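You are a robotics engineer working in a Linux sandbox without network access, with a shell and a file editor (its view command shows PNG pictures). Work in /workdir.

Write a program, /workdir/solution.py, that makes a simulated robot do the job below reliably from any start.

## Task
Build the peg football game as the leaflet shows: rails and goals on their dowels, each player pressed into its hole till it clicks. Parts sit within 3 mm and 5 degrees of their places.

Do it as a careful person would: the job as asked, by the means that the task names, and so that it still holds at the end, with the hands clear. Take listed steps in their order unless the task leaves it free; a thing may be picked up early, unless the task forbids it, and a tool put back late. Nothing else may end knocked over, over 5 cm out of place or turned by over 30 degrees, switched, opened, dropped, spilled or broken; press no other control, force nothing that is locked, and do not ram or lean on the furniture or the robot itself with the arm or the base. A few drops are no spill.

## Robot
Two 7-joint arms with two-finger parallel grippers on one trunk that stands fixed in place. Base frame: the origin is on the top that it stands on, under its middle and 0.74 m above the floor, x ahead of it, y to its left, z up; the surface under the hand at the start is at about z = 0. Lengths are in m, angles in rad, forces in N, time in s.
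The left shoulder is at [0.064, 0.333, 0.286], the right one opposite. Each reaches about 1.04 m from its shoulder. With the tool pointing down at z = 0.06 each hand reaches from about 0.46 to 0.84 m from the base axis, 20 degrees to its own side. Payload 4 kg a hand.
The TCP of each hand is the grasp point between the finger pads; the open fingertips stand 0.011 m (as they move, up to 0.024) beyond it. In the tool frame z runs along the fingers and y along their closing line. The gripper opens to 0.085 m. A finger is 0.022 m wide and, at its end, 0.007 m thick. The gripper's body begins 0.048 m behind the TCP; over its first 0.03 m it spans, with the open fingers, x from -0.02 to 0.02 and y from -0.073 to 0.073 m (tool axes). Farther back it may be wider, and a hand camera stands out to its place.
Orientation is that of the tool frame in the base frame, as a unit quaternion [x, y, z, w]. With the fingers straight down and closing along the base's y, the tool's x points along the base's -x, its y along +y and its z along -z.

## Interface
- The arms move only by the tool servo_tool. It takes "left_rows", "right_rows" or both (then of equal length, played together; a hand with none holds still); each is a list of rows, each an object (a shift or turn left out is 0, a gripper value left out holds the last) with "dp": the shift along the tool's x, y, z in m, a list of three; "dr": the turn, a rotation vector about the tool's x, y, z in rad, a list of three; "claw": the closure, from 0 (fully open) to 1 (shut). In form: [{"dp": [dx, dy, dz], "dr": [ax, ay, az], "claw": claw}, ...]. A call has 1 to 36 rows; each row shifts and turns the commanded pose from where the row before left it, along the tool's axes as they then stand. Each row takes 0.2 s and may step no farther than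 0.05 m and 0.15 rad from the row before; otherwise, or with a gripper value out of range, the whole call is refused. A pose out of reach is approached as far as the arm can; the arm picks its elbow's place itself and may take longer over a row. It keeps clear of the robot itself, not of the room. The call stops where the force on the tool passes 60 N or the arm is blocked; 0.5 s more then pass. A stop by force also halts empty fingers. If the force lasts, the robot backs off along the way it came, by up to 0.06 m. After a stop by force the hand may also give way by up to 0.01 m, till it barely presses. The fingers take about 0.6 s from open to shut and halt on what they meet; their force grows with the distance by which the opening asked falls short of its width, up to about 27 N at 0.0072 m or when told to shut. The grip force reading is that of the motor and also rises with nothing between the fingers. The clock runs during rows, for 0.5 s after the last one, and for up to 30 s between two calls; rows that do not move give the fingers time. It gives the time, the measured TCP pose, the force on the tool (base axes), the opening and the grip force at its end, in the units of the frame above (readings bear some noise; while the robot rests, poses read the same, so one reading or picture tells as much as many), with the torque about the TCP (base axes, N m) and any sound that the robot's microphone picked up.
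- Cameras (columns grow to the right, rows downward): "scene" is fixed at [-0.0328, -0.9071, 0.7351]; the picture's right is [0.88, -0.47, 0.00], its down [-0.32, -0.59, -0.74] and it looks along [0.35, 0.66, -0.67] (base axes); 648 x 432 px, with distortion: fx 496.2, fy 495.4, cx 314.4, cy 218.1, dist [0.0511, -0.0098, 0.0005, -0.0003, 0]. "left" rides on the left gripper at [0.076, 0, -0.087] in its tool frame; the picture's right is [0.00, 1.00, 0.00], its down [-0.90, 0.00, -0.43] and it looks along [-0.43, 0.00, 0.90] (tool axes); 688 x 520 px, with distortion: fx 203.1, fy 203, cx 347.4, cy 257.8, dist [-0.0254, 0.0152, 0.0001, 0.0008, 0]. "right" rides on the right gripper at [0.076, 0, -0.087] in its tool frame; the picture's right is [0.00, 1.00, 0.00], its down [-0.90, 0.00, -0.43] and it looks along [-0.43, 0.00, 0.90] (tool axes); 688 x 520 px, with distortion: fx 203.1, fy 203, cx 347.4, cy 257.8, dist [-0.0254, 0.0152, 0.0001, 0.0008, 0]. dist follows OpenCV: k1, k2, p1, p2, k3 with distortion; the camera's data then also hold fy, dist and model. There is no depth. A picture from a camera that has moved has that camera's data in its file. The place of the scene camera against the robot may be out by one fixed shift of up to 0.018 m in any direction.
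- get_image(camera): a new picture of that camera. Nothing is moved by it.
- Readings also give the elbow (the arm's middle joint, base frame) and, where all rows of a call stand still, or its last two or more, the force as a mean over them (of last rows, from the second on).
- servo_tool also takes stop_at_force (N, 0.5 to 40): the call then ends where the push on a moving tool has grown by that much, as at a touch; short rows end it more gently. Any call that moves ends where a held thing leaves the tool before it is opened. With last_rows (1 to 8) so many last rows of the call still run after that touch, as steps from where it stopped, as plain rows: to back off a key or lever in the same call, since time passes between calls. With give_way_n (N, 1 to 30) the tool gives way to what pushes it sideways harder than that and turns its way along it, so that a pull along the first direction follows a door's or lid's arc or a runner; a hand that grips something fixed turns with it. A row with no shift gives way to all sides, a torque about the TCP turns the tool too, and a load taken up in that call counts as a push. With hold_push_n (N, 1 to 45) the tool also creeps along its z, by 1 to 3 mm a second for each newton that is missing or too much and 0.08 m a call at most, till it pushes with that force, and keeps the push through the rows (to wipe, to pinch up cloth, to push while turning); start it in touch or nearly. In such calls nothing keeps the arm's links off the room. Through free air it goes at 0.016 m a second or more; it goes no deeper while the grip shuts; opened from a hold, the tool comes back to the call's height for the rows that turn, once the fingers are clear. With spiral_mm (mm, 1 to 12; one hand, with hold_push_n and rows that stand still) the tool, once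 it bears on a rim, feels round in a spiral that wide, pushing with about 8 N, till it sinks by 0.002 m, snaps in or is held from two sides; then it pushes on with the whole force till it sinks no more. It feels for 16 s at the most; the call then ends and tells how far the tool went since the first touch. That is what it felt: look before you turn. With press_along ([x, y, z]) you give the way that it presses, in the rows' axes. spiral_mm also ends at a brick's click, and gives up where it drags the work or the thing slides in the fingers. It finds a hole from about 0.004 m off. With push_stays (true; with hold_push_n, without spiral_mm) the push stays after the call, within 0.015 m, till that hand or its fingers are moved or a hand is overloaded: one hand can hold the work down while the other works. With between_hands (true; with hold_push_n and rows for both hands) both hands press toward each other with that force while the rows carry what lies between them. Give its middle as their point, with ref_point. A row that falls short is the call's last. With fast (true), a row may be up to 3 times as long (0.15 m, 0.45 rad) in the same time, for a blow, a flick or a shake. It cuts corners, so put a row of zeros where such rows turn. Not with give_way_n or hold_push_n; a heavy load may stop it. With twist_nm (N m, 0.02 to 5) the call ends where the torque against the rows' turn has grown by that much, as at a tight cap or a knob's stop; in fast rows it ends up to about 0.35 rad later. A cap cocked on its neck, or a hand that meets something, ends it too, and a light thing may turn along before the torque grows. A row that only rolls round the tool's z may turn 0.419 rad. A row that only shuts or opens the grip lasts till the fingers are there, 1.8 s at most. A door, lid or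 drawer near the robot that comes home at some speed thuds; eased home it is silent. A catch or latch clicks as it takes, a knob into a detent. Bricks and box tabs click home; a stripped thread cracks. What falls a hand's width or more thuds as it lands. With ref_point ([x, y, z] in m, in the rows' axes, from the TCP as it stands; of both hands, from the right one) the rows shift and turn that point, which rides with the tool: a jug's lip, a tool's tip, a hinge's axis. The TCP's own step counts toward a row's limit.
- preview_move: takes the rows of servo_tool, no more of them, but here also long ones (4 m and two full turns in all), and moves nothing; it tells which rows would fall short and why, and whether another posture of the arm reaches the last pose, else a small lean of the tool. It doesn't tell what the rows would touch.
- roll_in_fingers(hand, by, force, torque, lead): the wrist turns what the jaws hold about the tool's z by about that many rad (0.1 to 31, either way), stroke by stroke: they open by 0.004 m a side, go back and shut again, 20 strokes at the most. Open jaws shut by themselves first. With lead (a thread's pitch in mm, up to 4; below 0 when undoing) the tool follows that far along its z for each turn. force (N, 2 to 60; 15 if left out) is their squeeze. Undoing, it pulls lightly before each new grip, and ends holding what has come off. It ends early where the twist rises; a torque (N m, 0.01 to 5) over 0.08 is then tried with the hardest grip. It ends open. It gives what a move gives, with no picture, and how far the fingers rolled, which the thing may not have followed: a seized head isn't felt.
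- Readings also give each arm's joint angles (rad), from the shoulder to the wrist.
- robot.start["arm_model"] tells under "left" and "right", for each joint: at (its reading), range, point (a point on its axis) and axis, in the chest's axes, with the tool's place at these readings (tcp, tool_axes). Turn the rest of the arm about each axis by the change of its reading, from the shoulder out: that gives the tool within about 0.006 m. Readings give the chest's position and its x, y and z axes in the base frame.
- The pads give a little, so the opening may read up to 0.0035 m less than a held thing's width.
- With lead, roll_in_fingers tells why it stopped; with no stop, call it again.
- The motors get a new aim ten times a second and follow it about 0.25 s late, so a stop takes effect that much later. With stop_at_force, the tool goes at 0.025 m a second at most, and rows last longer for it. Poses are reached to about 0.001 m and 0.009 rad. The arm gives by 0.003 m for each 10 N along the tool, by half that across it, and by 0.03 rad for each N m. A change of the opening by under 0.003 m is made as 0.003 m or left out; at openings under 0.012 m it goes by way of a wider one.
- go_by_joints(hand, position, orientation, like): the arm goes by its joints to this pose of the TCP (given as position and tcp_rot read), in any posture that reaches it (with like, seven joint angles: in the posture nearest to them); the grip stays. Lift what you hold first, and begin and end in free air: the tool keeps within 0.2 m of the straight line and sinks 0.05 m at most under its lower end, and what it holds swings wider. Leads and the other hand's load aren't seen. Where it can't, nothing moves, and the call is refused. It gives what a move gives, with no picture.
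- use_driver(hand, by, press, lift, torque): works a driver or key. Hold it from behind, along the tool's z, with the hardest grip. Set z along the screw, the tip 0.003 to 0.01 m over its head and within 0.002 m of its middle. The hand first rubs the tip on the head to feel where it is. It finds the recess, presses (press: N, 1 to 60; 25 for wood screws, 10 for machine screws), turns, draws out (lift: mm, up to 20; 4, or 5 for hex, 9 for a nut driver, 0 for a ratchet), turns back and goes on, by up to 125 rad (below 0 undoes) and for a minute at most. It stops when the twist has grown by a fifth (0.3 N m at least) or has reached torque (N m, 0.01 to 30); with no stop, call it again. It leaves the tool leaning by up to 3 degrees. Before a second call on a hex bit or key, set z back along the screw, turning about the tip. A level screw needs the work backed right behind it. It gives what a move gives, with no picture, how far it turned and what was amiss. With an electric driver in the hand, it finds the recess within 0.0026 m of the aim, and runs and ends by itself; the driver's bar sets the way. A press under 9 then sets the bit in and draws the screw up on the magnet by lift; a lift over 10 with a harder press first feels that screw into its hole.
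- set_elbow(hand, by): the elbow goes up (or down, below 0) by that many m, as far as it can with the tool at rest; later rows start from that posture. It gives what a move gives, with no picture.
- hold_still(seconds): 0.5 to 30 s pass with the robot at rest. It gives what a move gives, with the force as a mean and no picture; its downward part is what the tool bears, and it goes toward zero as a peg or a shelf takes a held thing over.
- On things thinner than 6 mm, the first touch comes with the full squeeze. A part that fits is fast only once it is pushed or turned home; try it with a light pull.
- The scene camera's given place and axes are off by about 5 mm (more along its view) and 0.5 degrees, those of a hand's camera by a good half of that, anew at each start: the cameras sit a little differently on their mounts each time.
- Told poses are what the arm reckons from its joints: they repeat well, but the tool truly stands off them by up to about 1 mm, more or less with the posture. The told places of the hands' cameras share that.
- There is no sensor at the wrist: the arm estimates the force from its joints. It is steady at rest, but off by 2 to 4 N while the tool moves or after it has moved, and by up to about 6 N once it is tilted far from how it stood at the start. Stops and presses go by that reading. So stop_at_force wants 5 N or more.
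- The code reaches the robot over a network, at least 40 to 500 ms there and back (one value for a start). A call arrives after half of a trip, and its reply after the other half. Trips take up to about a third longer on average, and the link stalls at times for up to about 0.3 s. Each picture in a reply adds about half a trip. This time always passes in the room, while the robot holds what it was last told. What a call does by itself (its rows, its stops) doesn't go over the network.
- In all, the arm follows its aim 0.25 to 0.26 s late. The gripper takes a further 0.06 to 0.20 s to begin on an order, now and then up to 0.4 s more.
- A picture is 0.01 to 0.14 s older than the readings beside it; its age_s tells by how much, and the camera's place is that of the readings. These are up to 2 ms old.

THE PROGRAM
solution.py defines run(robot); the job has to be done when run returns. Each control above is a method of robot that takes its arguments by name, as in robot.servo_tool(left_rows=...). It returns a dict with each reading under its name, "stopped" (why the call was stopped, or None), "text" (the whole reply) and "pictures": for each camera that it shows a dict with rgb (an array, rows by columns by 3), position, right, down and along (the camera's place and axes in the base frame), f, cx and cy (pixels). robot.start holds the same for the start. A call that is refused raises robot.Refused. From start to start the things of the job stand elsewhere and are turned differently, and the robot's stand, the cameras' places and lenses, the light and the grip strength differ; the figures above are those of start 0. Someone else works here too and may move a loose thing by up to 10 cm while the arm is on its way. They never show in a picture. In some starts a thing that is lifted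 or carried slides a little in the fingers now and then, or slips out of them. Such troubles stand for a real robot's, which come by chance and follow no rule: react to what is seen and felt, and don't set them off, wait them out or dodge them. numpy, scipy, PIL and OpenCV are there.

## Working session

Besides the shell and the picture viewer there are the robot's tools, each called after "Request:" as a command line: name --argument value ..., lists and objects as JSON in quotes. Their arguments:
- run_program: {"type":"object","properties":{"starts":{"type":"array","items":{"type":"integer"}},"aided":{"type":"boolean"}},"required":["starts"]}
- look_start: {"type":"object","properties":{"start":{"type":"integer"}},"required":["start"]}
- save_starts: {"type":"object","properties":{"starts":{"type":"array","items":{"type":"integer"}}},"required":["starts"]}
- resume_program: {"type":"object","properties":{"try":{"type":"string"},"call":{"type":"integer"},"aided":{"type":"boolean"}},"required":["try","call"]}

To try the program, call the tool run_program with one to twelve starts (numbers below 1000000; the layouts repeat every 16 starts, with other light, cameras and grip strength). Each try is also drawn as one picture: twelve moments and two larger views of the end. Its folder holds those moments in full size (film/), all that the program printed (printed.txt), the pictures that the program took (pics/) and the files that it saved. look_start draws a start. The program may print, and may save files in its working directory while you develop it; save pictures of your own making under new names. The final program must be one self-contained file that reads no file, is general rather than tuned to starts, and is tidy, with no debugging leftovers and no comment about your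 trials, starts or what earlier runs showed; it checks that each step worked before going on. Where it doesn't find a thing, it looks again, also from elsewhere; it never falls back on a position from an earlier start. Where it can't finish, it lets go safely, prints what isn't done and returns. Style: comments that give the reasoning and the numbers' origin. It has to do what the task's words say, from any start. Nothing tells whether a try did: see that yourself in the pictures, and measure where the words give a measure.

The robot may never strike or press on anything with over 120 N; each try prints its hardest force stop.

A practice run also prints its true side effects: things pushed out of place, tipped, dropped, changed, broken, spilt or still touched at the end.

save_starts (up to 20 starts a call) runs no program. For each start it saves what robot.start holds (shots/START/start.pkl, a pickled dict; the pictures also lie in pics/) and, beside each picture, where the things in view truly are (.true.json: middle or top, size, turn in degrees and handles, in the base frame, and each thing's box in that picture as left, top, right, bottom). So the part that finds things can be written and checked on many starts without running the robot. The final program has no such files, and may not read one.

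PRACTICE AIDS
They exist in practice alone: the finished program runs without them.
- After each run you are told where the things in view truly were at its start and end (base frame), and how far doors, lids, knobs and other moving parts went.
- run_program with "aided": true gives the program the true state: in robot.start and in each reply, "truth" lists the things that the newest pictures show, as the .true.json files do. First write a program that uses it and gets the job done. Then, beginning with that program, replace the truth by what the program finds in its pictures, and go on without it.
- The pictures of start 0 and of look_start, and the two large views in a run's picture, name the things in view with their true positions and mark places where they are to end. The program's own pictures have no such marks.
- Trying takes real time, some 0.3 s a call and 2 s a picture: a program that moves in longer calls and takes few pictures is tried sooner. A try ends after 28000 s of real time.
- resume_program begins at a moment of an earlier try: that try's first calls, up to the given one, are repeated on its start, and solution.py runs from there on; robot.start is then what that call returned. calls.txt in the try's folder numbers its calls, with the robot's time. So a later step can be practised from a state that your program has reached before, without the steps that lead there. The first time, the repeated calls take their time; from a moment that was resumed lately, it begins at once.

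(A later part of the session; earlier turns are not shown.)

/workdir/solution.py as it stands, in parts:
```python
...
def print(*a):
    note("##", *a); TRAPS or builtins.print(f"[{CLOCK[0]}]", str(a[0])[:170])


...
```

Request:
run_program --starts '[1,4,6,8,10,13,14,15]' --aided true

```text
start 1: the program ran to its end; ended at 1365 s after 1127 calls; force stops 0; side effects: none; picture: runs/035_start1/film.png
truly, at the start (base frame, m): football board middle [0.316, -0.202, 0.016], turned -97.0 degrees; long side rail middle [0.33, 0.182, 0.014], turned 0.0 degrees; short end rail middle [0.33, 0.085, 0.014], turned 0.0 degrees; goal middle [0.377, -0.51, 0.024], turned 0.0 degrees; long side rail middle [0.33, 0.134, 0.014], turned 0.0 degrees; short end rail middle [0.33, 0.033, 0.014], turned 0.0 degrees; goal middle [0.437, -0.51, 0.024], turned 0.0 degrees; red player middle [0.315, -0.588, 0.026], turned -90.0 degrees; red player middle [0.26, -0.588, 0.026], turned -90.0 degrees; red player middle [0.205, -0.536, 0.026], turned -90.0 degrees; red player middle [0.315, -0.536, 0.026], turned -90.0 degrees; red player middle [0.205, -0.432, 0.026], turned -90.0 degrees; red player middle [0.205, -0.484, 0.026], turned -90.0 degrees; blue player middle [0.26, -0.432, 0.026], turned -90.0 degrees; blue player middle [0.26, -0.536, 0.026], turned -90.0 degrees; blue player middle [0.315, -0.484, 0.026], turned -90.0 degrees
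truly, at the end (base frame, m): football board middle [0.315, -0.202, 0.016], turned -97.0 degrees; long side rail middle [0.33, 0.182, 0.014], turned 0.0 degrees; short end rail middle [0.33, 0.085, 0.014], turned 0.0 degrees; goal middle [0.376, -0.512, 0.024], turned 0.0 degrees; long side rail middle [0.33, 0.134, 0.014], turned 0.0 degrees; short end rail middle [0.33, 0.033, 0.014], turned 0.0 degrees; goal middle [0.436, -0.512, 0.024], turned 0.0 degrees; red player middle [0.172, -0.402, 0.007], turned 94.0 degrees; red player middle [0.269, -0.131, 0.033], turned -63.0 degrees; red player middle [0.246, -0.4, 0.007], turned -100.0 degrees; red player middle [0.321, -0.157, 0.033], turned -7.0 degrees; red player middle [0.204, -0.436, 0.026], turned -90.0 degrees; red player middle [0.204, -0.488, 0.026], turned -90.0 degrees; blue player middle [0.259, -0.435, 0.026], turned -90.0 degrees; blue player middle [0.259, -0.539, 0.026], turned -90.0 degrees; blue player middle [0.314, -0.487, 0.026], turned -90.0 degrees

start 4: the program ran to its end; ended at 881 s after 430 calls; force stops 0; side effects: none; picture: runs/035_start4/film.png
truly, at the start (base frame, m): football board middle [0.339, -0.199, 0.016], turned -87.0 degrees; long side rail middle [0.33, 0.182, 0.014], turned 0.0 degrees; short end rail middle [0.33, 0.085, 0.014], turned 0.0 degrees; goal middle [0.377, -0.51, 0.024], turned 0.0 degrees; long side rail middle [0.33, 0.134, 0.014], turned 0.0 degrees; short end rail middle [0.33, 0.033, 0.014], turned 0.0 degrees; goal middle [0.437, -0.51, 0.024], turned 0.0 degrees; red player middle [0.315, -0.588, 0.026], turned -90.0 degrees; red player middle [0.26, -0.588, 0.026], turned -90.0 degrees; red player middle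 [0.205, -0.536, 0.026], turned -90.0 degrees; red player middle [0.315, -0.536, 0.026], turned -90.0 degrees; red player middle [0.205, -0.432, 0.026], turned -90.0 degrees; red player middle [0.205, -0.484, 0.026], turned -90.0 degrees; blue player middle [0.26, -0.432, 0.026], turned -90.0 degrees; blue player middle [0.26, -0.536, 0.026], turned -90.0 degrees; blue player middle [0.315, -0.484, 0.026], turned -90.0 degrees
truly, at the end (base frame, m): football board middle [0.339, -0.199, 0.016], turned -87.0 degrees; long side rail middle [0.33, 0.182, 0.014], turned 0.0 degrees; short end rail middle [0.33, 0.086, 0.014], turned 0.0 degrees; goal middle [0.377, -0.51, 0.024], turned 0.0 degrees; long side rail middle [0.33, 0.134, 0.014], turned 0.0 degrees; short end rail middle [0.33, 0.033, 0.014], turned 0.0 degrees; goal middle [0.437, -0.511, 0.024], turned 0.0 degrees; red player middle [0.336, -0.154, 0.033], turned 158.0 degrees; red player middle [0.397, -0.261, 0.033], turned -1.0 degrees; red player middle [0.285, -0.222, 0.033], turned -39.0 degrees; red player middle [0.28, -0.137, 0.033], turned -7.0 degrees; red player middle [0.205, -0.432, 0.026], turned -90.0 degrees; red player middle [0.205, -0.484, 0.026], turned -90.0 degrees; blue player middle [0.26, -0.432, 0.026], turned -90.0 degrees; blue player middle [0.26, -0.536, 0.026], turned -90.0 degrees; blue player middle [0.315, -0.484, 0.026], turned -90.0 degrees

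start 6: the program ran to its end; ended at 758 s after 451 calls; force stops 0; side effects: none; picture: runs/035_start6/film.png
truly, at the start (base frame, m): football board middle [0.326, -0.203, 0.016], turned -89.0 degrees; long side rail middle [0.297, 0.184, 0.014], turned 4.0 degrees; short end rail middle [0.304, 0.088, 0.014], turned 4.0 degrees; goal middle [0.376, -0.504, 0.024], turned -2.0 degrees; long side rail middle [0.301, 0.137, 0.014], turned 4.0 degrees; short end rail middle [0.308, 0.036, 0.014], turned 4.0 degrees; goal middle [0.436, -0.507, 0.024], turned -2.0 degrees; red player middle [0.311, -0.58, 0.026], turned -92.0 degrees; red player middle [0.256, -0.578, 0.026], turned -92.0 degrees; red player middle [0.203, -0.524, 0.026], turned -92.0 degrees; red player middle [0.313, -0.528, 0.026], turned -92.0 degrees; red player middle [0.207, -0.42, 0.026], turned -92.0 degrees; red player middle [0.205, -0.472, 0.026], turned -92.0 degrees; blue player middle [0.262, -0.422, 0.026], turned -92.0 degrees; blue player middle [0.258, -0.526, 0.026], turned -92.0 degrees; blue player middle [0.315, -0.476, 0.026], turned -92.0 degrees
truly, at the end (base frame, m): football board middle [0.325, -0.203, 0.016], turned -89.0 degrees; long side rail middle [0.297, 0.184, 0.014], turned 4.0 degrees; short end rail middle [0.304, 0.088, 0.014], turned 4.0 degrees; goal middle [0.376, -0.504, 0.024], turned -2.0 degrees; long side rail middle [0.301, 0.137, 0.014], turned 4.0 degrees; short end rail middle [0.308, 0.036, 0.014], turned 4.0 degrees; goal middle [0.436, -0.507, 0.024], turned -2.0 degrees; red player middle [0.324, -0.158, 0.033], turned -47.0 degrees; red player middle [0.382, -0.267, 0.033], turned -30.0 degrees; red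 player middle [0.203, -0.524, 0.026], turned -92.0 degrees; red player middle [0.269, -0.14, 0.033], turned 80.0 degrees; red player middle [0.207, -0.42, 0.026], turned -92.0 degrees; red player middle [0.271, -0.225, 0.033], turned -50.0 degrees; blue player middle [0.262, -0.422, 0.026], turned -92.0 degrees; blue player middle [0.258, -0.526, 0.026], turned -92.0 degrees; blue player middle [0.315, -0.476, 0.026], turned -92.0 degrees

start 8: the program ran to its end; ended at 950 s after 606 calls; force stops 0; side effects: none; picture: runs/035_start8/film.png
truly, at the start (base frame, m): football board middle [0.297, -0.198, 0.016], turned -85.0 degrees; long side rail middle [0.324, 0.179, 0.014], turned 1.0 degrees; short end rail middle [0.326, 0.082, 0.014], turned 1.0 degrees; goal middle [0.377, -0.51, 0.024], turned 0.0 degrees; long side rail middle [0.325, 0.131, 0.014], turned 1.0 degrees; short end rail middle [0.327, 0.03, 0.014], turned 1.0 degrees; goal middle [0.437, -0.51, 0.024], turned 0.0 degrees; red player middle [0.315, -0.588, 0.026], turned -90.0 degrees; red player middle [0.26, -0.588, 0.026], turned -90.0 degrees; red player middle [0.205, -0.536, 0.026], turned -90.0 degrees; red player middle [0.315, -0.536, 0.026], turned -90.0 degrees; red player middle [0.205, -0.432, 0.026], turned -90.0 degrees; red player middle [0.205, -0.484, 0.026], turned -90.0 degrees; blue player middle [0.26, -0.432, 0.026], turned -90.0 degrees; blue player middle [0.26, -0.536, 0.026], turned -90.0 degrees; blue player middle [0.315, -0.484, 0.026], turned -90.0 degrees
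truly, at the end (base frame, m): football board middle [0.297, -0.198, 0.016], turned -85.0 degrees; long side rail middle [0.324, 0.179, 0.014], turned 1.0 degrees; short end rail middle [0.326, 0.082, 0.014], turned 1.0 degrees; goal middle [0.378, -0.514, 0.024], turned -1.0 degrees; long side rail middle [0.325, 0.131, 0.014], turned 1.0 degrees; short end rail middle [0.327, 0.03, 0.014], turned 1.0 degrees; goal middle [0.444, -0.52, 0.024], turned 9.0 degrees; red player middle [0.293, -0.153, 0.033], turned 161.0 degrees; red player middle [0.236, -0.138, 0.034], turned 16.0 degrees; red player middle [0.244, -0.223, 0.033], turned 179.0 degrees; red player middle [0.43, -0.551, 0.011], turned -4.0 degrees; red player middle [0.207, -0.434, 0.026], turned -91.0 degrees; red player middle [0.357, -0.258, 0.033], turned 131.0 degrees; blue player middle [0.262, -0.434, 0.026], turned -91.0 degrees; blue player middle [0.261, -0.538, 0.026], turned -91.0 degrees; blue player middle [0.316, -0.487, 0.026], turned -91.0 degrees

start 10: the program ran to its end; ended at 1034 s after 583 calls; force stops 0; side effects: none; picture: runs/035_start10/film.png
truly, at the start (base frame, m): football board middle [0.256, 0.038, 0.016], turned -2.0 degrees; long side rail middle [0.305, 0.47, 0.014], turned -4.0 degrees; short end rail middle [0.298, 0.373, 0.014], turned -4.0 degrees; goal middle [0.377, -0.21, 0.024], turned 0.0 degrees; long side rail middle [0.301, 0.422, 0.014], turned -4.0 degrees; short end rail middle [0.294, 0.321, 0.014], turned -4.0 degrees; goal middle [0.437, -0.21, 0.024], turned 0.0 degrees; red player middle [0.315, -0.288, 0.026], turned -90.0 degrees; red player middle [0.26, -0.288, 0.026], turned -90.0 degrees; red player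 middle [0.205, -0.236, 0.026], turned -90.0 degrees; red player middle [0.315, -0.236, 0.026], turned -90.0 degrees; red player middle [0.205, -0.132, 0.026], turned -90.0 degrees; red player middle [0.205, -0.184, 0.026], turned -90.0 degrees; blue player middle [0.26, -0.132, 0.026], turned -90.0 degrees; blue player middle [0.26, -0.236, 0.026], turned -90.0 degrees; blue player middle [0.315, -0.184, 0.026], turned -90.0 degrees
truly, at the end (base frame, m): football board middle [0.256, 0.038, 0.016], turned -2.0 degrees; long side rail middle [0.305, 0.47, 0.014], turned -4.0 degrees; short end rail middle [0.298, 0.373, 0.014], turned -4.0 degrees; goal middle [0.376, -0.212, 0.024], turned 2.0 degrees; long side rail middle [0.301, 0.422, 0.014], turned -4.0 degrees; short end rail middle [0.294, 0.321, 0.014], turned -4.0 degrees; goal middle [0.445, -0.203, 0.02], turned 1.0 degrees; red player middle [0.274, -0.018, 0.032], turned -75.0 degrees; red player middle [0.189, -0.014, 0.033], turned 154.0 degrees; red player middle [0.205, -0.24, 0.026], turned -90.0 degrees; red player middle [0.315, -0.238, 0.026], turned -89.0 degrees; red player middle [0.136, 0.112, 0.029], turned 117.0 degrees; red player middle [0.211, 0.04, 0.034], turned 130.0 degrees; blue player middle [0.259, -0.135, 0.026], turned -89.0 degrees; blue player middle [0.26, 0.125, 0.042], turned -62.0 degrees; blue player middle [0.384, 0.101, 0.042], turned -63.0 degrees

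start 13: the program ran to its end; ended at 1148 s after 549 calls; force stops 0; side effects: none; picture: runs/035_start13/film.png
truly, at the start (base frame, m): football board middle [0.287, -0.194, 0.016], turned -92.0 degrees; long side rail middle [0.33, 0.182, 0.014], turned 0.0 degrees; short end rail middle [0.33, 0.085, 0.014], turned 0.0 degrees; goal middle [0.377, -0.502, 0.024], turned 1.0 degrees; long side rail middle [0.33, 0.134, 0.014], turned 0.0 degrees; short end rail middle [0.33, 0.033, 0.014], turned 0.0 degrees; goal middle [0.437, -0.501, 0.024], turned 1.0 degrees; red player middle [0.317, -0.581, 0.026], turned -89.0 degrees; red player middle [0.262, -0.583, 0.026], turned -89.0 degrees; red player middle [0.205, -0.532, 0.026], turned -89.0 degrees; red player middle [0.315, -0.529, 0.026], turned -89.0 degrees; red player middle [0.203, -0.428, 0.026], turned -89.0 degrees; red player middle [0.204, -0.48, 0.026], turned -89.0 degrees; blue player middle [0.258, -0.427, 0.026], turned -89.0 degrees; blue player middle [0.26, -0.531, 0.026], turned -89.0 degrees; blue player middle [0.314, -0.477, 0.026], turned -89.0 degrees
truly, at the end (base frame, m): football board middle [0.287, -0.194, 0.016], turned -92.0 degrees; long side rail middle [0.33, 0.182, 0.014], turned 0.0 degrees; short end rail middle [0.33, 0.085, 0.014], turned 0.0 degrees; goal middle [0.378, -0.497, 0.024], turned 2.0 degrees; long side rail middle [0.33, 0.134, 0.014], turned 0.0 degrees; short end rail middle [0.33, 0.033, 0.014], turned 0.0 degrees; goal middle [0.438, -0.494, 0.024], turned 2.0 degrees; red player middle [0.289, -0.149, 0.033], turned -104.0 degrees; red player middle [0.415, -0.444, 0.011], turned -176.0 degrees; red player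 middle [0.207, -0.529, 0.026], turned -88.0 degrees; red player middle [0.199, -0.192, 0.028], turned -93.0 degrees; red player middle [0.202, -0.426, 0.026], turned -88.0 degrees; red player middle [0.204, -0.477, 0.026], turned -88.0 degrees; blue player middle [0.257, -0.423, 0.026], turned -88.0 degrees; blue player middle [0.261, -0.527, 0.026], turned -88.0 degrees; blue player middle [0.314, -0.473, 0.026], turned -88.0 degrees

start 14: the program ran to its end; ended at 1179 s after 614 calls; force stops 0; side effects: none; picture: runs/035_start14/film.png
truly, at the start (base frame, m): football board middle [0.313, -0.191, 0.016], turned -89.0 degrees; long side rail middle [0.326, 0.179, 0.014], turned 0.0 degrees; short end rail middle [0.326, 0.082, 0.014], turned 0.0 degrees; goal middle [0.377, -0.51, 0.024], turned 0.0 degrees; long side rail middle [0.326, 0.131, 0.014], turned 0.0 degrees; short end rail middle [0.325, 0.03, 0.014], turned 0.0 degrees; goal middle [0.437, -0.51, 0.024], turned 0.0 degrees; red player middle [0.315, -0.588, 0.026], turned -90.0 degrees; red player middle [0.26, -0.588, 0.026], turned -90.0 degrees; red player middle [0.205, -0.536, 0.026], turned -90.0 degrees; red player middle [0.315, -0.536, 0.026], turned -90.0 degrees; red player middle [0.205, -0.432, 0.026], turned -90.0 degrees; red player middle [0.205, -0.484, 0.026], turned -90.0 degrees; blue player middle [0.26, -0.432, 0.026], turned -90.0 degrees; blue player middle [0.26, -0.536, 0.026], turned -90.0 degrees; blue player middle [0.315, -0.484, 0.026], turned -90.0 degrees
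truly, at the end (base frame, m): football board middle [0.313, -0.191, 0.016], turned -89.0 degrees; long side rail middle [0.326, 0.179, 0.014], turned 0.0 degrees; short end rail middle [0.326, 0.082, 0.014], turned 0.0 degrees; goal middle [0.374, -0.556, 0.024], turned 0.0 degrees; long side rail middle [0.326, 0.131, 0.014], turned 0.0 degrees; short end rail middle [0.325, 0.03, 0.014], turned 0.0 degrees; goal middle [0.437, -0.509, 0.024], turned 0.0 degrees; red player middle [0.312, -0.146, 0.033], turned 132.0 degrees; red player middle [0.368, -0.255, 0.033], turned -109.0 degrees; red player middle [0.258, -0.211, 0.033], turned -19.0 degrees; red player middle [0.257, -0.126, 0.033], turned 79.0 degrees; red player middle [0.205, -0.432, 0.026], turned -90.0 degrees; red player middle [0.205, -0.484, 0.026], turned -90.0 degrees; blue player middle [0.26, -0.431, 0.026], turned -90.0 degrees; blue player middle [0.26, -0.535, 0.026], turned -90.0 degrees; blue player middle [0.315, -0.483, 0.026], turned -90.0 degrees

start 15: the program ran to its end; ended at 1114 s after 577 calls; force stops 0; side effects: none; picture: runs/035_start15/film.png
truly, at the start (base frame, m): football board middle [0.288, -0.208, 0.016], turned -83.0 degrees; long side rail middle [0.318, 0.18, 0.014], turned 0.0 degrees; short end rail middle [0.318, 0.084, 0.014], turned 0.0 degrees; goal middle [0.377, -0.51, 0.024], turned 0.0 degrees; long side rail middle [0.318, 0.132, 0.014], turned 0.0 degrees; short end rail middle [0.318, 0.031, 0.014], turned 0.0 degrees; goal middle [0.437, -0.51, 0.024], turned 0.0 degrees; red player middle [0.315, -0.588, 0.026], turned -90.0 degrees; red player middle [0.26, -0.588, 0.026], turned -90.0 degrees; red player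 middle [0.205, -0.536, 0.026], turned -90.0 degrees; red player middle [0.315, -0.536, 0.026], turned -90.0 degrees; red player middle [0.205, -0.432, 0.026], turned -90.0 degrees; red player middle [0.205, -0.484, 0.026], turned -90.0 degrees; blue player middle [0.26, -0.432, 0.026], turned -90.0 degrees; blue player middle [0.26, -0.536, 0.026], turned -90.0 degrees; blue player middle [0.315, -0.484, 0.026], turned -90.0 degrees
truly, at the end (base frame, m): football board middle [0.288, -0.208, 0.016], turned -83.0 degrees; long side rail middle [0.318, 0.18, 0.014], turned 0.0 degrees; short end rail middle [0.318, 0.084, 0.014], turned 0.0 degrees; goal middle [0.377, -0.511, 0.024], turned 1.0 degrees; long side rail middle [0.318, 0.132, 0.014], turned 0.0 degrees; short end rail middle [0.318, 0.031, 0.014], turned 0.0 degrees; goal middle [0.408, -0.461, 0.024], turned 0.0 degrees; red player middle [0.283, -0.163, 0.033], turned -83.0 degrees; red player middle [0.26, -0.588, 0.026], turned -90.0 degrees; red player middle [0.46, -0.443, 0.012], turned -167.0 degrees; red player middle [0.315, -0.536, 0.026], turned -90.0 degrees; red player middle [0.205, -0.432, 0.026], turned -90.0 degrees; red player middle [0.414, -0.397, 0.007], turned 86.0 degrees; blue player middle [0.26, -0.432, 0.026], turned -90.0 degrees; blue player middle [0.344, -0.075, 0.042], turned -8.0 degrees; blue player middle [0.374, -0.196, 0.042], turned -38.0 degrees
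```

```bash
cd /workdir; cp final_030.py.txt solution.py; for d in runs/035_*; do [ -d keep/$(basename $d) ] || cp -r $d keep/; done; df -h . | tail -1; cat > nt2.py <<'E'
import sys,re,glob
run=sys.argv[1]; a=int(sys.argv[2]) if len(sys.argv)>2 else 0; z=int(sys.argv[3]) if len(sys.argv)>3 else 10**9
d=(glob.glob(f'keep/{run}')+glob.glob(f'runs/{run}'))[0]; out=''
q=lambda s:re.sub(r'\[ ','[',re.sub(r'[\s,]+',' ',re.sub(r'(\d)\.\d*',r'\1',s)))
for l in open(d+'/notes.txt'):
    m=re.match(r'\[(\d+) \d+s p(\d+)\] (.*)',l)
    if not m or not a<=int(m[1])<=z: continue
    t=m[3]
    if 'PRACTICE' in t: out+=f'\n== {m[1]} DROP'
    elif t.startswith('fallen?'):
        k=re.search(r'(\d\.\d+) \d+ (\[.*\]) (\S+) (\S+)',t); out+=f' <{k[1]} {q(k[2])} {k[3]} {k[4]}>' if k else ' <->'
    elif t.startswith('found') and out: out+=' <'+q(t[6:])+'>'
    elif t.startswith('plan'):
        k=re.search(r'board (\w)\w+ (\S+) (\[.*?\]) grip (.*) (\S+) tilts \[ ?(\d+).*? to (.*)',t)
        out+=f'\n {m[1]} p{m[2]} {k[1]} c{q(k[2])} {q(k[3])} {q(k[4])} t{k[6]} '+(q(re.search(r'\[.*\]',k[7])[0]) if '[' in k[7] else 'place')
    elif t.startswith('shoved'): out+=' shoved '+q(re.search(r'\[.*?\]',t)[0])
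    elif t.startswith(('short','STRAYS','DROPPED')): out+=' '+q(t)
    elif t.startswith('##') and 'had to be pushed' not in t: out+=' #'+t.split(': ',1)[-1].replace('the red player ','')[:50]
print(out)
E
python3 nt2.py 035_start1 | cut -c1-260 | head -60
```

```text
/dev/vda        252G   25G   57G  31% /

 48 p16 r c0 [314 -587 15 ] ((0 0 13) 15 True) t0 place
== 64 DROP DROPPED red player [310 -378 124 ] <0.87 [334 -386 8] 90 90>
 82 p22 r c28 [334 -386 8] (0 False) t0 [394 -386 8] shoved [60 0 -1] <0.88 [386 -387 8] 92 90>
 99 p26 r c34 [386 -387 8] (4 False) t30 [266 -391 8] shoved [-114 -3 -1] <0.77 [294 -394 9] 74 90>
 129 p30 l c42 [294 -394 9] (4 False) t36 [207 -369 9] shoved [-85 25 -0] <0.81 [294 -395 8] 80 90>
 157 p38 l c38 [294 -395 8] (4 False) t30 [130 -374 8] shoved [-163 20 2] #the left hand was stopped: the pose is out of reac
 169 p39 r c0 [314 -535 14] ((0 0 13) 15 True) t0 place
 214 p45 r c0 [259 -587 14] ((0 0 13) 15 True) t0 place
== 231 DROP DROPPED red player [407 -444 125] <0.75 [396 -433 13] 14 89> <0.7 [277 -397 1] 91 60>
 242 p51 r c11 [396 -433 13] ((0 0 4) 15 False) t34 [397 -86 32]
 264 p55 l c18 [277 -397 4] (4 False) t30 [172 -385 4] shoved [-74 10 0] <0.83 [240 -398 9] 86 90>
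 284 p59 r c0 [397 -86 32] ((0 0 13) 15 True) t0 place #is not where it was <0.85 [390 -79 29] 28 90>
 300 p64 l c29 [240 -398 9] (4 False) t30 [136 -390 9] shoved [-44 4 -0] <0.89 [223 -399 7] 89 90>
 320 p68 r c11 [390 -79 29] ((0 0 16) 15 False) t55 [258 -70 32] #is not between the fingers <0.85 [390 -79 30] 20 90>
 342 p74 l c34 [223 -399 7] (4 False) t30 [133 -398 7] shoved [-56 1 1] <0.86 [191 -400 7] 89 90> <0.89 [204 -591 15] 80 0> <0.8 [259 -539 16] 120 1>
 364 p78 l c34 [191 -400 7] (4 False) t30 [131 -400 7] shoved [-59 -0 3] <0.91 [159 -402 7] 95 91>
 391 p82 l c28 [159 -402 7] (4 False) t30 [129 -399 7] #the left hand was stopped: the pose is out of reac
 396 p82 l c12 [390 -79 30] (2 False) t0 [380 -51 30] shoved [-8 28 2] <0.89 [385 -65 29] 23 90>
 416 p86 r c8 [385 -65 29] ((0 0 10) 15 False) t45 [258 -70 32]
 436 p90 r c0 [258 -70 32] ((0 0 13) 15 True) t0 place
 479 p95 l c1 [203 -431 14] ((0 0 13) 15 True) t22 [259 -70 32] #no pose to look at it is in reach
 506 p95 l c4 [203 -431 14] ((0 0 13) 15 True) t22 [259 -70 32] #no pose to look at it is in reach
 533 p95 l c7 [203 -431 14] ((0 0 13) 15 True) t22 [259 -70 32] #no pose to look at it is in reach
 560 p95 l c10 [203 -431 14] ((0 0 13) 15 True) t22 [259 -70 32] #no pose to look at it is in reach
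 587 p95 l c13 [203 -431 14] ((0 0 13) 15 True) t22 [259 -70 32] #no pose to look at it is in reach
 614 p95 l c16 [203 -431 14] ((0 0 13) 15 True) t22 [259 -70 32] #no pose to look at it is in reach
 641 p95 l c19 [203 -431 14] ((0 0 13) 15 True) t22 [259 -70 32] #no pose to look at it is in reach
 668 p95 l c22 [203 -431 14] ((0 0 13) 15 True) t22 [259 -70 32] #no pose to look at it is in reach
 695 p95 l c25 [203 -431 14] ((0 0 13) 15 True) t22 [259 -70 32] #no pose to look at it is in reach
 722 p95 l c28 [203 -431 14] ((0 0 13) 15 True) t22 [259 -70 32] #no pose to look at it is in reach
 749 p95 l c31 [203 -431 14] ((0 0 13) 15 True) t22 [259 -70 32] #no pose to look at it is in reach
 776 p95 l c34 [203 -431 14] ((0 0 13) 15 True) t22 [259 -70 32] #no pose to look at it is in reach
 803 p95 l c37 [203 -431 14] ((0 0 13) 15 True) t22 [259 -70 32] #no pose to look at it is in reach
 830 p95 l c40 [203 -431 14] ((0 0 13) 15 True) t22 [259 -70 32] #no pose to look at it is in reach
 857 p95 l c43 [203 -431 14] ((0 0 13) 15 True) t22 [259 -70 32] #no pose to look at it is in reach
 884 p95 l c46 [203 -431 14] ((0 0 13) 15 True) t22 [259 -70 32] #no pose to look at it is in reach
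 911 p95 l c49 [203 -431 14] ((0 0 13) 15 True) t22 [259 -70 32] #no pose to look at it is in reach
 938 p95 l c52 [203 -431 14] ((0 0 13) 15 True) t22 [259 -70 32] #no pose to look at it is in reach
 965 p95 l c55 [203 -431 14] ((0 0 13) 15 True) t22 [259 -70 32] #no pose to look at it is in reach
 992 p95 l c58 [203 -431 14] ((0 0 13) 15 True) t22 [259 -70 32] #no pose to look at it is in reach
 1019 p95 r c0 [203 -535 15] ((0 0 13) 15 True) t8 [259 -70 32] #the right hand was stopped: stopped in row 21 (rig DROPPED red player [258 -93 125] <0.88 [236 -161 29] 105 90>
 1042 p101 r c11 [236 -161 30] ((0 0 10) 15 False) t20 [364 -343 30]
 1059 p105 r c7 [364 -343 30] ((0 0 10) 15 False) t45 [259 -70 32]
 1099 p109 l c3 [259 -70 32] ((0 0 13) 15 True) t0 place
== 1115 DROP STRAYS LEFT [('blue player' array([204 -590 31])) ('blue player' array([259 -538 32])) ('red player' array([175 -401 7]))] [True True False False] DROPPED red player [297 -384 127 ] <0.77 [256 -401 7] 80 90> <0.82 [203 -435 15] 23 0>
```

```bash
cd /workdir && for s in 4 6 8 14; do echo "#### $s"; python3 nt2.py 035_start$s | grep -v '((0 0 13) 15 True) t[0-9]* place$' | cut -c1-230 | head -50; done
```

```text
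#### 4

== 65 DROP DROPPED red player [414 -353 121] <0.85 [412 -371 8] 16 90>
 76 p22 r c13 [412 -371 8] ((0 0 10) 15 False) t0 [407 -78 29 ]
 94 p26 r c7 [407 -78 29 ] ((0 0 10) 15 False) t45 [261 -77 32 ]
== 151 DROP DROPPED red player [406 -481 125] <0.79 [404 -512 11] -6 90>
 162 p41 r c15 [404 -512 11] (6 False) t0 [398 -571 11] shoved [-5 -60 -0] <0.89 [394 -557 11] 12 90>
 179 p45 r c7 [394 -557 11] ((0 0 10) 15 False) t45 [253 -203 32]
== 240 DROP DROPPED red player [278 -398 124] <0.92 [283 -386 8 ] 84 90>
 251 p60 r c16 [283 -386 8 ] ((0 3 11) 42 False) t20 [256 -87 29]
 268 p64 r c7 [256 -87 29] ((0 0 10) 15 False) t45 [401 -69 32]
== 323 DROP DROPPED red player [253 -7 124] <0.79 [261 -13 7] 129 91>
 334 p79 r c13 [261 -13 7 ] (4 False) t15 [171 -18 7 ] shoved [-90 -5 -0] <0.86 [193 -6 8] 87 90>
 352 p83 r c17 [193 -6 8] (4 False) t0 [148 -4 8] shoved [-45 1 -0] <0.89 [162 -6 7] 101 90>
 369 p87 r c11 [162 -6 7] ((0 0 10) 15 False) t0 [407 -78 29]
 389 p91 r c9 [407 -78 29] ((0 0 4) 15 False) t45 [262 -77 32]
 406 p95 r c3 [262 -77 32] ((0 0 13) 15 True) t0 place STRAYS LEFT [] [True True True True]
#### 6

== 73 DROP DROPPED red player [207 -301 124] <0.93 [170 -268 8] 119 91>
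 84 p26 r c9 [170 -268 8] ((0 0 4) 15 False) t36 [392 -76 32 ]
== 146 DROP DROPPED red player [386 -436 126] <0.72 [407 -445 11] 34 90>
 157 p41 r c17 [407 -445 11] ((0 0 10) 15 False) t20 [397 -86 29]
 175 p45 r c7 [397 -86 29] ((0 0 10) 15 False) t45 [252 -80 32]
 218 p54 r c0 [202 -524 15] ((0 0 13) 15 True) t8 place #next to it is not where it was <0.72 [204 -471 16] 120 1>
== 249 DROP DROPPED red player [206 -232 124] <0.89 [131 -225 7] 19 90>
 261 p65 l c12 [131 -225 7] ((0 0 10) 15 False) t20 [229 -200 29]
 282 p69 r c8 [229 -200 29] ((0 0 10) 15 False) t45 [392 -77 32]
== 343 DROP DROPPED red player [394 -25 126] <0.65 [343 25 20] 26 90> <0.69 [342 25 14] 25 90>
 363 p87 r c15 [342 25 14] (7 True) t15 [348 11 14] shoved [6 -13 5] <0.83 [309 -29 7] 93 90>
 382 p91 r c17 [309 -29 7] (4 False) t15 [84 -34 7] #has too little room for this grip
 386 p92 r c19 [309 -29 7] ((0 6 11) 42 False) t0 [407 -332 29]
 404 p96 l c9 [407 -332 29] ((0 0 10) 15 False) t35 [239 -205 32]
 425 p100 l c0 [239 -205 32] ((0 0 13) 15 True) t0 place STRAYS LEFT [] [True True True True]
#### 8

== 64 DROP DROPPED red player [348 -402 123] <0.89 [352 -418 11] 16 90>
 75 p22 r c20 [352 -418 11] ((0 0 4) 15 False) t27 [382 -190 32 ] #moved <0.86 [352 -418 12] 17 90>
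 92 p28 r c18 [352 -418 12] ((0 0 10) 15 False) t20 [373 -325 29 ]
 110 p32 r c7 [373 -325 29 ] ((0 0 10) 15 False) t45 [216 -79 32 ]
== 170 DROP DROPPED red player [391 -492 124] <0.55 [418 -536 7] 138 0> <0.72 [430 -525 11] 130 90>
 190 p50 r c18 [430 -525 11] (6 False) t0 [436 -585 11] shoved [4 -60 -2 ] <0.45 [431 -541 17] 4 60> <0.51 [432 -555 6] 0 1> <0.52 [447 -559 10 ] 76 60> <0.42 [430 -553 3] 160 1> <-> <-> <0.55 [430 -542 12] 3 60> <red player [423 
== 330 DROP DROPPED red player [368 -404 124] <0.83 [371 -416 13] 147 92>
 341 p85 r c19 [371 -416 13] (5 True) t0 [363 -429 13] shoved [-7 -12 1] <0.86 [370 -416 13] 148 91> <0.55 [433 -544 9] 168 60> <0.53 [433 -558 0] 160 1> <0.67 [433 -543 12] 162 60> <red player [430 -542 15] 0 0>
 378 p95 r c23 [370 -416 13] (7 False) t25 [408 -440 13] shoved [27 -16 3] <0.88 [378 -421 12] 147 91> <-> <0.47 [533 -360 46] 177 2> <0.42 [539 -265 45] 97 0> <0.57 [429 -554 0] 178 1> <0.5 [433 -558 2 ] 166 1> <red player [433 -
 442 p115 r c18 [378 -421 12] ((0 0 33) 11 False) t19 [389 -198 29 ] #the right hand was stopped: stopped in row 18 (rig DROPPED red player [375 -193 124] <0.97 [344 -226 28] 86 90>
 464 p121 r c11 [344 -226 29] ((0 0 10) 15 False) t0 [374 -325 29 ]
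 481 p125 r c9 [374 -325 29 ] ((0 0 4) 15 False) t45 [216 -79 32 ]
== 537 DROP DROPPED red player [425 -143 125] <0.9 [448 -147 8] 21 90>
 548 p140 r c17 [448 -147 8] ((0 0 10) 15 False) t20 [373 -325 29]
 566 p144 r c11 [373 -325 29] ((0 0 10) 15 False) t45 [216 -79 32]
 585 p148 r c6 [216 -79 32] ((0 0 13) 15 True) t0 place STRAYS LEFT [] [True True True True]
#### 14

== 66 DROP DROPPED red player [416 -375 126] <0.84 [421 -377 8] 8 89>
 77 p22 r c13 [421 -377 8] ((0 0 4) 15 False) t1 [377 -325 29 ]
 96 p26 r c7 [377 -325 29 ] ((0 0 10) 15 False) t45 [225 -192 32 ]
== 153 DROP DROPPED red player [385 -440 127] <0.83 [398 -460 11] 32 91>
 164 p41 r c18 [398 -460 11] (3 True) t0 [374 -422 11] shoved [-9 15 -0] <0.87 [401 -463 11] 31 90>
 183 p45 r c20 [401 -463 11] (2 False) t0 [401 -418 11] shoved [0 33 -0] <0.85 [399 -450 11] 55 90>
 200 p49 r c21 [399 -450 11] (3 True) t0 [374 -432 11] #the goal next to it is not where it was <0.87 [372 -556 4 ] 179 0>
 213 p53 r c12 [399 -450 11] ((0 0 10) 15 False) t0 [377 -325 30]
 230 p57 r c9 [377 -325 30] ((0 0 4) 15 False) t45 [240 -67 32]
== 289 DROP DROPPED red player [292 -361 126] <0.9 [283 -367 8] 88 90>
 300 p72 r c23 [283 -367 8] (0 False) t25 [343 -368 8] shoved [59 -2 2] <0.9 [320 -368 8] 81 90>
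 318 p76 r c22 [320 -368 8] (0 False) t36 [394 -379 8] shoved [73 -14 1] <0.83 [320 -368 7] 83 90>
 336 p80 r c25 [320 -368 7] (0 False) t36 [394 -377 7] shoved [74 -8 0] <0.81 [320 -367 7] 80 91>
 354 p84 r c26 [320 -367 7] (4 False) t30 [140 -369 7] shoved [-75 -1 1] <0.83 [269 -368 7] 94 90>
 371 p88 r c23 [269 -368 7] (4 False) t30 [149 -369 7] shoved [-57 -1 1] <0.82 [234 -368 7] 105 90>
 388 p92 r c19 [234 -368 7] (4 False) t30 [144 -370 7] shoved [-62 -0 0] <0.78 [191 -366 9] 99 90>
 407 p96 l c20 [191 -366 9] ((0 0 -12) 8 False) t20 [408 -190 29]
 435 p104 l c8 [408 -190 29] ((0 0 10) 15 False) t35 [239 -66 31]
== 521 DROP DROPPED red player [259 -19 125] <0.85 [267 -11 8] 103 90>
 533 p120 l c29 [267 -11 8] (4 False) t30 [132 -13 8] shoved [-135 -1 -0] <0.91 [155 -10 7] 82 90>
 550 p124 l c12 [155 -10 7] ((0 0 16) 15 False) t0 [385 -74 29]
 569 p128 r c8 [385 -74 29] ((0 0 10) 15 False) t45 [240 -66 32]
 587 p132 r c6 [240 -66 32] ((0 0 13) 15 True) t0 place STRAYS LEFT [('goal' array([372 -556 24 ]))] [True True True True]
```

```bash
cd /workdir && for s in 10 13 15; do echo "#### $s"; python3 nt2.py 035_start$s | grep -v '((0 0 13) 15 True) t[0-9]* place$' | cut -c1-200 | head -42; done; grep -h 'was stopped' keep/035_*/notes.txt | cut -c1-330
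```

```text
#### 10

== 71 DROP DROPPED red player [236 -88 124] <0.89 [246 -95 7] 84 90>
 82 p26 l c24 [246 -95 7] (4 False) t0 [7 -84 7] #has too little room for this grip
 86 p27 l c26 [245 -95 7] (4 False) t0 [5 -84 7] shoved [-239 9 -0] <0.81 [132 -113 10] 63 90>
 105 p31 l c8 [132 -113 10] ((0 0 10) 15 False) t35 [260 122 31]
== 162 DROP DROPPED red player [404 -204 125] <-> <0.48 [115 1 3] 160 1> <0.58 [115 -0 10] 155 0> <0.8 [405 -219 14] 94 91>
 197 p53 l c19 [405 -219 14] ((0 0 4) 15 False) t1 [387 -34 29]
 215 p57 l c7 [387 -34 29] ((0 0 10) 15 False) t45 [260 122 32]
== 270 DROP DROPPED red player [312 -87 125] <0.91 [321 -93 7] 106 90>
 281 p72 l c58 [321 -93 7] (0 False) t30 [471 -100 7] shoved [35 -2 -0] <0.9 [334 -96 8] 101 90>
 298 p76 l c0 [314 -288 16] ((0 0 13) 15 True) t0 [252 -48 32]
 363 p86 l c0 [204 -288 15] ((0 0 13) 15 True) t8 [377 -38 32 ]
 382 p90 l c0 [259 -236 15] ((0 0 13) 15 True) t0 [260 123 32 ]
 399 p94 l c0 [314 -184 15] ((0 0 13) 15 True) t0 [384 101 32 ]
 418 p98 l c0 [314 -132 15 ] ((0 0 13) 15 True) t0 [252 -48 32 ]
 436 p102 l c10 [334 -96 8] (4 False) t30 [304 -95 8] shoved [-30 2 0] <0.91 [323 -96 8] 97 90>
 453 p106 l c37 [323 -96 8] (4 False) t15 [158 -88 8] shoved [-50 3 2] <0.89 [302 -98 8] 103 90>
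 470 p110 l c36 [302 -98 8] (4 False) t15 [107 -88 8] shoved [-98 3 1 ] <0.84 [232 -93 8] 82 90>
 489 p114 l c22 [232 -93 8] (4 False) t0 [38 -84 8] shoved [-194 7 -1] <0.95 [148 -107 9] 99 90>
 506 p117 r c14 [148 -107 9] ((0 0 4) 15 False) t20 [125 108 29 ]
 523 p121 r c7 [125 108 29 ] ((0 0 10) 15 False) t45 [134 113 32 ]
== 555 DROP DROPPED red player [225 206 124] <0.95 [224 191 8] 49 90>
 566 p131 r c11 [224 191 8] ((0 0 10) 15 False) t0 [125 108 29 ] STRAYS LEFT [('blue player' array([378 -38 48])) ('blue player' array([260 123 48])) ('blue player' array([384 101 48])) ('blue player'
#### 13

== 68 DROP DROPPED red player [402 -238 123] <0.94 [466 -288 7] 142 90>
 83 p24 r c14 [466 -288 7] ((0 0 4) 15 False) t35 [361 -70 32 ]
== 144 DROP DROPPED red player [423 -465 126] <0.81 [411 -460 10] 38 90>
 158 p39 r c14 [411 -460 10] (3 True) t0 [402 -449 10] shoved [-7 11 0] <0.87 [411 -460 11] 37 90>
 178 p43 l c13 [411 -460 11] ((0 0 10) 15 False) t45 [221 -66 31] #no pose to look at it is in reach
 194 p47 l c15 [411 -460 11] ((0 0 16) 15 False) t35 [220 -66 32 ] #no pose to look at it is in reach
 201 p47 l c16 [411 -460 11] ((0 0 10) 15 False) t45 [220 -66 32 ] #no pose to look at it is in reach
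 209 p47 r c19 [411 -460 11] (2 False) t0 [412 -430 11] shoved [0 28 0] <0.87 [410 -447 11] 55 90>
 228 p50 l c10 [410 -447 11] ((0 0 10) 15 False) t35 [220 -66 32 ] #no pose to look at it is in reach
 235 p50 l c11 [410 -447 11] ((0 0 16) 15 False) t35 [220 -66 32 ] #no pose to look at it is in reach
 242 p50 l c13 [410 -447 11] ((0 0 10) 15 False) t35 [220 -66 32 ] #no pose to look at it is in reach
 249 p50 l c15 [410 -447 11] ((0 0 16) 15 False) t35 [220 -66 32 ] #no pose to look at it is in reach
 256 p50 l c17 [410 -447 11] ((0 0 4) 15 False) t35 [220 -66 32 ] #no pose to look at it is in reach
 263 p50 l c18 [410 -447 11] ((0 0 10) 15 False) t35 [220 -66 32 ] #no pose to look at it is in reach
 270 p50 l c20 [410 -447 11] ((0 0 16) 15 False) t35 [220 -66 32 ] #no pose to look at it is in reach
 277 p50 l c22 [410 -447 11] ((0 0 4) 15 False) t35 [220 -66 32 ] #no pose to look at it is in reach
 284 p50 l c23 [410 -447 11] ((0 0 10) 15 False) t35 [220 -66 32 ] #no pose to look at it is in reach
 291 p50 r c25 [410 -447 11] (3 True) t0 [398 -438 11] shoved [-10 6 0 ] <0.85 [410 -446 10] 54 90>
 310 p54 r c25 [410 -446 11] (0 False) t20 [440 -447 11] shoved [29 -0 1] <0.74 [411 -461 11] -175 90>
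 330 p58 l c14 [411 -461 11] ((0 0 4) 15 False) t45 [220 -66 32 ] #no pose to look at it is in reach
 337 p58 l c16 [411 -461 11] ((0 0 16) 15 False) t45 [220 -66 32 ] #no pose to look at it is in reach
 344 p58 l c17 [411 -461 11] ((0 0 4) 15 False) t45 [220 -66 32 ] #no pose to look at it is in reach
 351 p58 l c19 [411 -461 11] ((0 0 10) 15 False) t45 [220 -66 32 ] #no pose to look at it is in reach
 358 p58 l c21 [411 -461 11] (4 False) t36 [381 -460 11] #no pose to look at it is in reach
 365 p58 l c22 [411 -461 11] ((0 0 16) 15 False) t45 [220 -66 32 ] #no pose to look at it is in reach
 372 p58 r c23 [411 -461 11] (2 True) t0 [410 -446 11] shoved [-0 10 0] <0.78 [410 -455 11] 8 90>
 394 p62 l c16 [410 -455 11] ((0 0 10) 15 False) t45 [220 -66 32 ] #no pose to look at it is in reach
 401 p62 l c19 [410 -455 11] ((0 0 10) 15 False) t45 [220 -66 32 ] #no pose to look at it is in reach
 408 p62 l c21 [410 -455 11] ((0 0 4) 15 False) t45 [220 -66 32 ] #no pose to look at it is in reach
 415 p62 l c22 [410 -455 11] ((0 0 16) 15 False) t45 [220 -66 32 ] #no pose to look at it is in reach
 422 p62 l c23 [410 -455 11] (0 False) t30 [440 -451 11] #no pose to look at it is in reach
 429 p62 l c25 [410 -455 11] ((0 0 10) 15 False) t45 [220 -66 32 ] #no pose to look at it is in reach
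 436 p62 l c26 [410 -455 11] (4 False) t36 [380 -454 11] #no pose to look at it is in reach
 443 p62 r c27 [410 -455 11] (6 True) t15 [410 -470 11] shoved [-0 -14 0] <0.74 [416 -455 11 ] 5 90>
 464 p66 r c29 [416 -455 11] (2 True) t0 [414 -440 11] shoved [-0 13 0] <0.84 [316 -525 15] 0 1> <0.77 [415 -455 11] 4 90>
== 501 DROP DROPPED red player [404 -237 125] <0.84 [448 -274 7] 130 90>
 512 p76 r c16 [448 -274 7] ((0 0 10) 15 False) t20 [355 -60 29 ] #is not where it was <0.83 [465 -333 7] 131 90>
 530 p81 r c18 [465 -333 7] ((0 0 -12) 8 False) t20 [212 -191 29 ] STRAYS LEFT [('red player' array([414 -438 11])) ('red player' array([195 -191 29 ]))] [True False False False]
#### 15

== 64 DROP DROPPED red player [416 -381 125] <0.82 [432 -421 11] 5 91>
 75 p22 r c16 [432 -421 11] ((0 0 10) 15 False) t19 [369 -332 29 ]
 93 p26 r c7 [369 -332 29 ] ((0 0 10) 15 False) t45 [202 -92 32 ]
== 150 DROP DROPPED red player [386 -442 126] <0.81 [455 -432 12] 25 90>
 162 p41 l c30 [455 -432 12] (5 False) t36 [401 -457 12] #no pose to look at it is in reach
 177 p45 l c30 [455 -432 12] (4 False) t36 [395 -439 12] #no pose to look at it is in reach
 184 p45 l c33 [455 -432 12] (5 False) t36 [401 -457 12] #no pose to look at it is in reach
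 191 p45 l c34 [455 -432 12] (4 False) t36 [395 -439 12] #no pose to look at it is in reach
 198 p45 l c37 [455 -432 12] (5 False) t36 [401 -457 12] #no pose to look at it is in reach
 205 p45 l c38 [455 -432 12] (4 False) t36 [395 -439 12] #no pose to look at it is in reach
 212 p45 l c41 [455 -432 12] (5 False) t36 [401 -457 12] #no pose to look at it is in reach
 219 p45 l c42 [455 -432 12] (4 False) t36 [395 -439 12] #no pose to look at it is in reach
 226 p45 l c45 [455 -432 12] (5 False) t36 [401 -457 12] #no pose to look at it is in reach
 233 p45 l c46 [455 -432 12] (4 False) t36 [395 -439 12] #no pose to look at it is in reach
 240 p45 l c49 [455 -432 12] (5 False) t36 [401 -457 12] #no pose to look at it is in reach
 247 p45 l c50 [455 -432 12] (4 False) t36 [395 -439 12] #no pose to look at it is in reach
 254 p45 l c53 [455 -432 12] (5 False) t36 [401 -457 12] #no pose to look at it is in reach
 261 p45 l c54 [455 -432 12] (4 False) t36 [395 -439 12] #no pose to look at it is in reach
 268 p45 l c57 [455 -432 12] (5 False) t36 [401 -457 12] #no pose to look at it is in reach
 276 p45 r c58 [455 -432 12] (3 True) t30 [442 -405 12] shoved [-11 27 -2 ] <0.85 [457 -430 12] 11 90>
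 295 p49 r c0 [204 -483 15] ((0 0 13) 15 True) t8 [374 -197 32 ]
== 327 DROP DROPPED red player [337 -366 124] <0.81 [353 -396 8] 100 90>
 338 p59 r c33 [353 -396 8] (0 False) t25 [412 -386 8] shoved [59 10 0] <0.83 [353 -397 8] 101 91>
 355 p63 r c39 [353 -397 8] (0 False) t25 [412 -385 8] shoved [59 12 1] <0.85 [353 -397 8] 102 91>
 372 p67 r c46 [353 -397 8] (0 False) t25 [412 -385 8] shoved [59 13 1] <0.84 [353 -397 8 ] 101 91>
 391 p71 r c43 [353 -397 8 ] (0 False) t0 [428 -388 8 ] shoved [73 7 -0] <0.85 [402 -395 8] 85 90>
 414 p75 l c45 [402 -395 8] (2 False) t25 [399 -365 8] #no pose to look at it is in reach
 425 p75 l c48 [402 -395 8] (2 False) t25 [399 -365 8] #no pose to look at it is in reach
 436 p75 l c51 [402 -395 8] (2 False) t25 [399 -365 8] #no pose to look at it is in reach
 445 p75 l c52 [402 -395 8] (4 False) t25 [343 -390 8] #no pose to look at it is in reach
 456 p75 l c55 [402 -395 8] (2 False) t25 [399 -365 8] #no pose to look at it is in reach
 465 p75 l c56 [402 -395 8] (4 False) t25 [343 -390 8] #no pose to look at it is in reach
 474 p75 l c57 [402 -395 8] (0 False) t36 [462 -388 8] shoved [59 7 -0] <0.92 [402 -395 7] 85 91>
 493 p79 r c57 [402 -395 7] (0 False) t36 [447 -390 7] shoved [42 3 0] <0.89 [403 -395 8] 85 90>
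 511 p83 r c51 [457 -430 12] ((0 -6 11) 42 False) t0 [352 -68 29 ] #has too little room for this grip
 515 p84 r c57 [402 -395 8] (0 False) t36 [446 -390 8] shoved [43 3 -0] <0.88 [402 -395 8] 83 90>
 533 p88 r c0 [314 -483 14] ((0 0 13) 15 True) t0 [374 -197 32 ]
 553 p92 r c0 [259 -535 15] ((0 0 13) 15 True) t0 [343 -74 32 ]
 573 p96 r c0 [437 -509 4] ((0 0 30) 64 True) t0 [234 -534 15 ] #the goal is not where it was STRAYS LEFT [('red player' array([460 -446 12 ])) ('red player' array([419 -397 8])) ('blue player' array(
[166 303s p39] ## the red player at (-45, 0) mm on the board: the left hand was stopped: the pose is out of reach
[394 737s p82] ## the red player at (-65, -55) mm on the board: the left hand was stopped: the pose is out of reach
[1031 1228s p98] ## the red player at (65, 55) mm on the board: the right hand was stopped: stopped in row 21 (right hand): the held thing left the tool; the commanded pose is now the measured one
[453 712s p118] ## the red player at (20, -55) mm on the board: the right hand was stopped: stopped in row 18 (right hand): the held thing left the tool; the commanded pose is now the measured one
```

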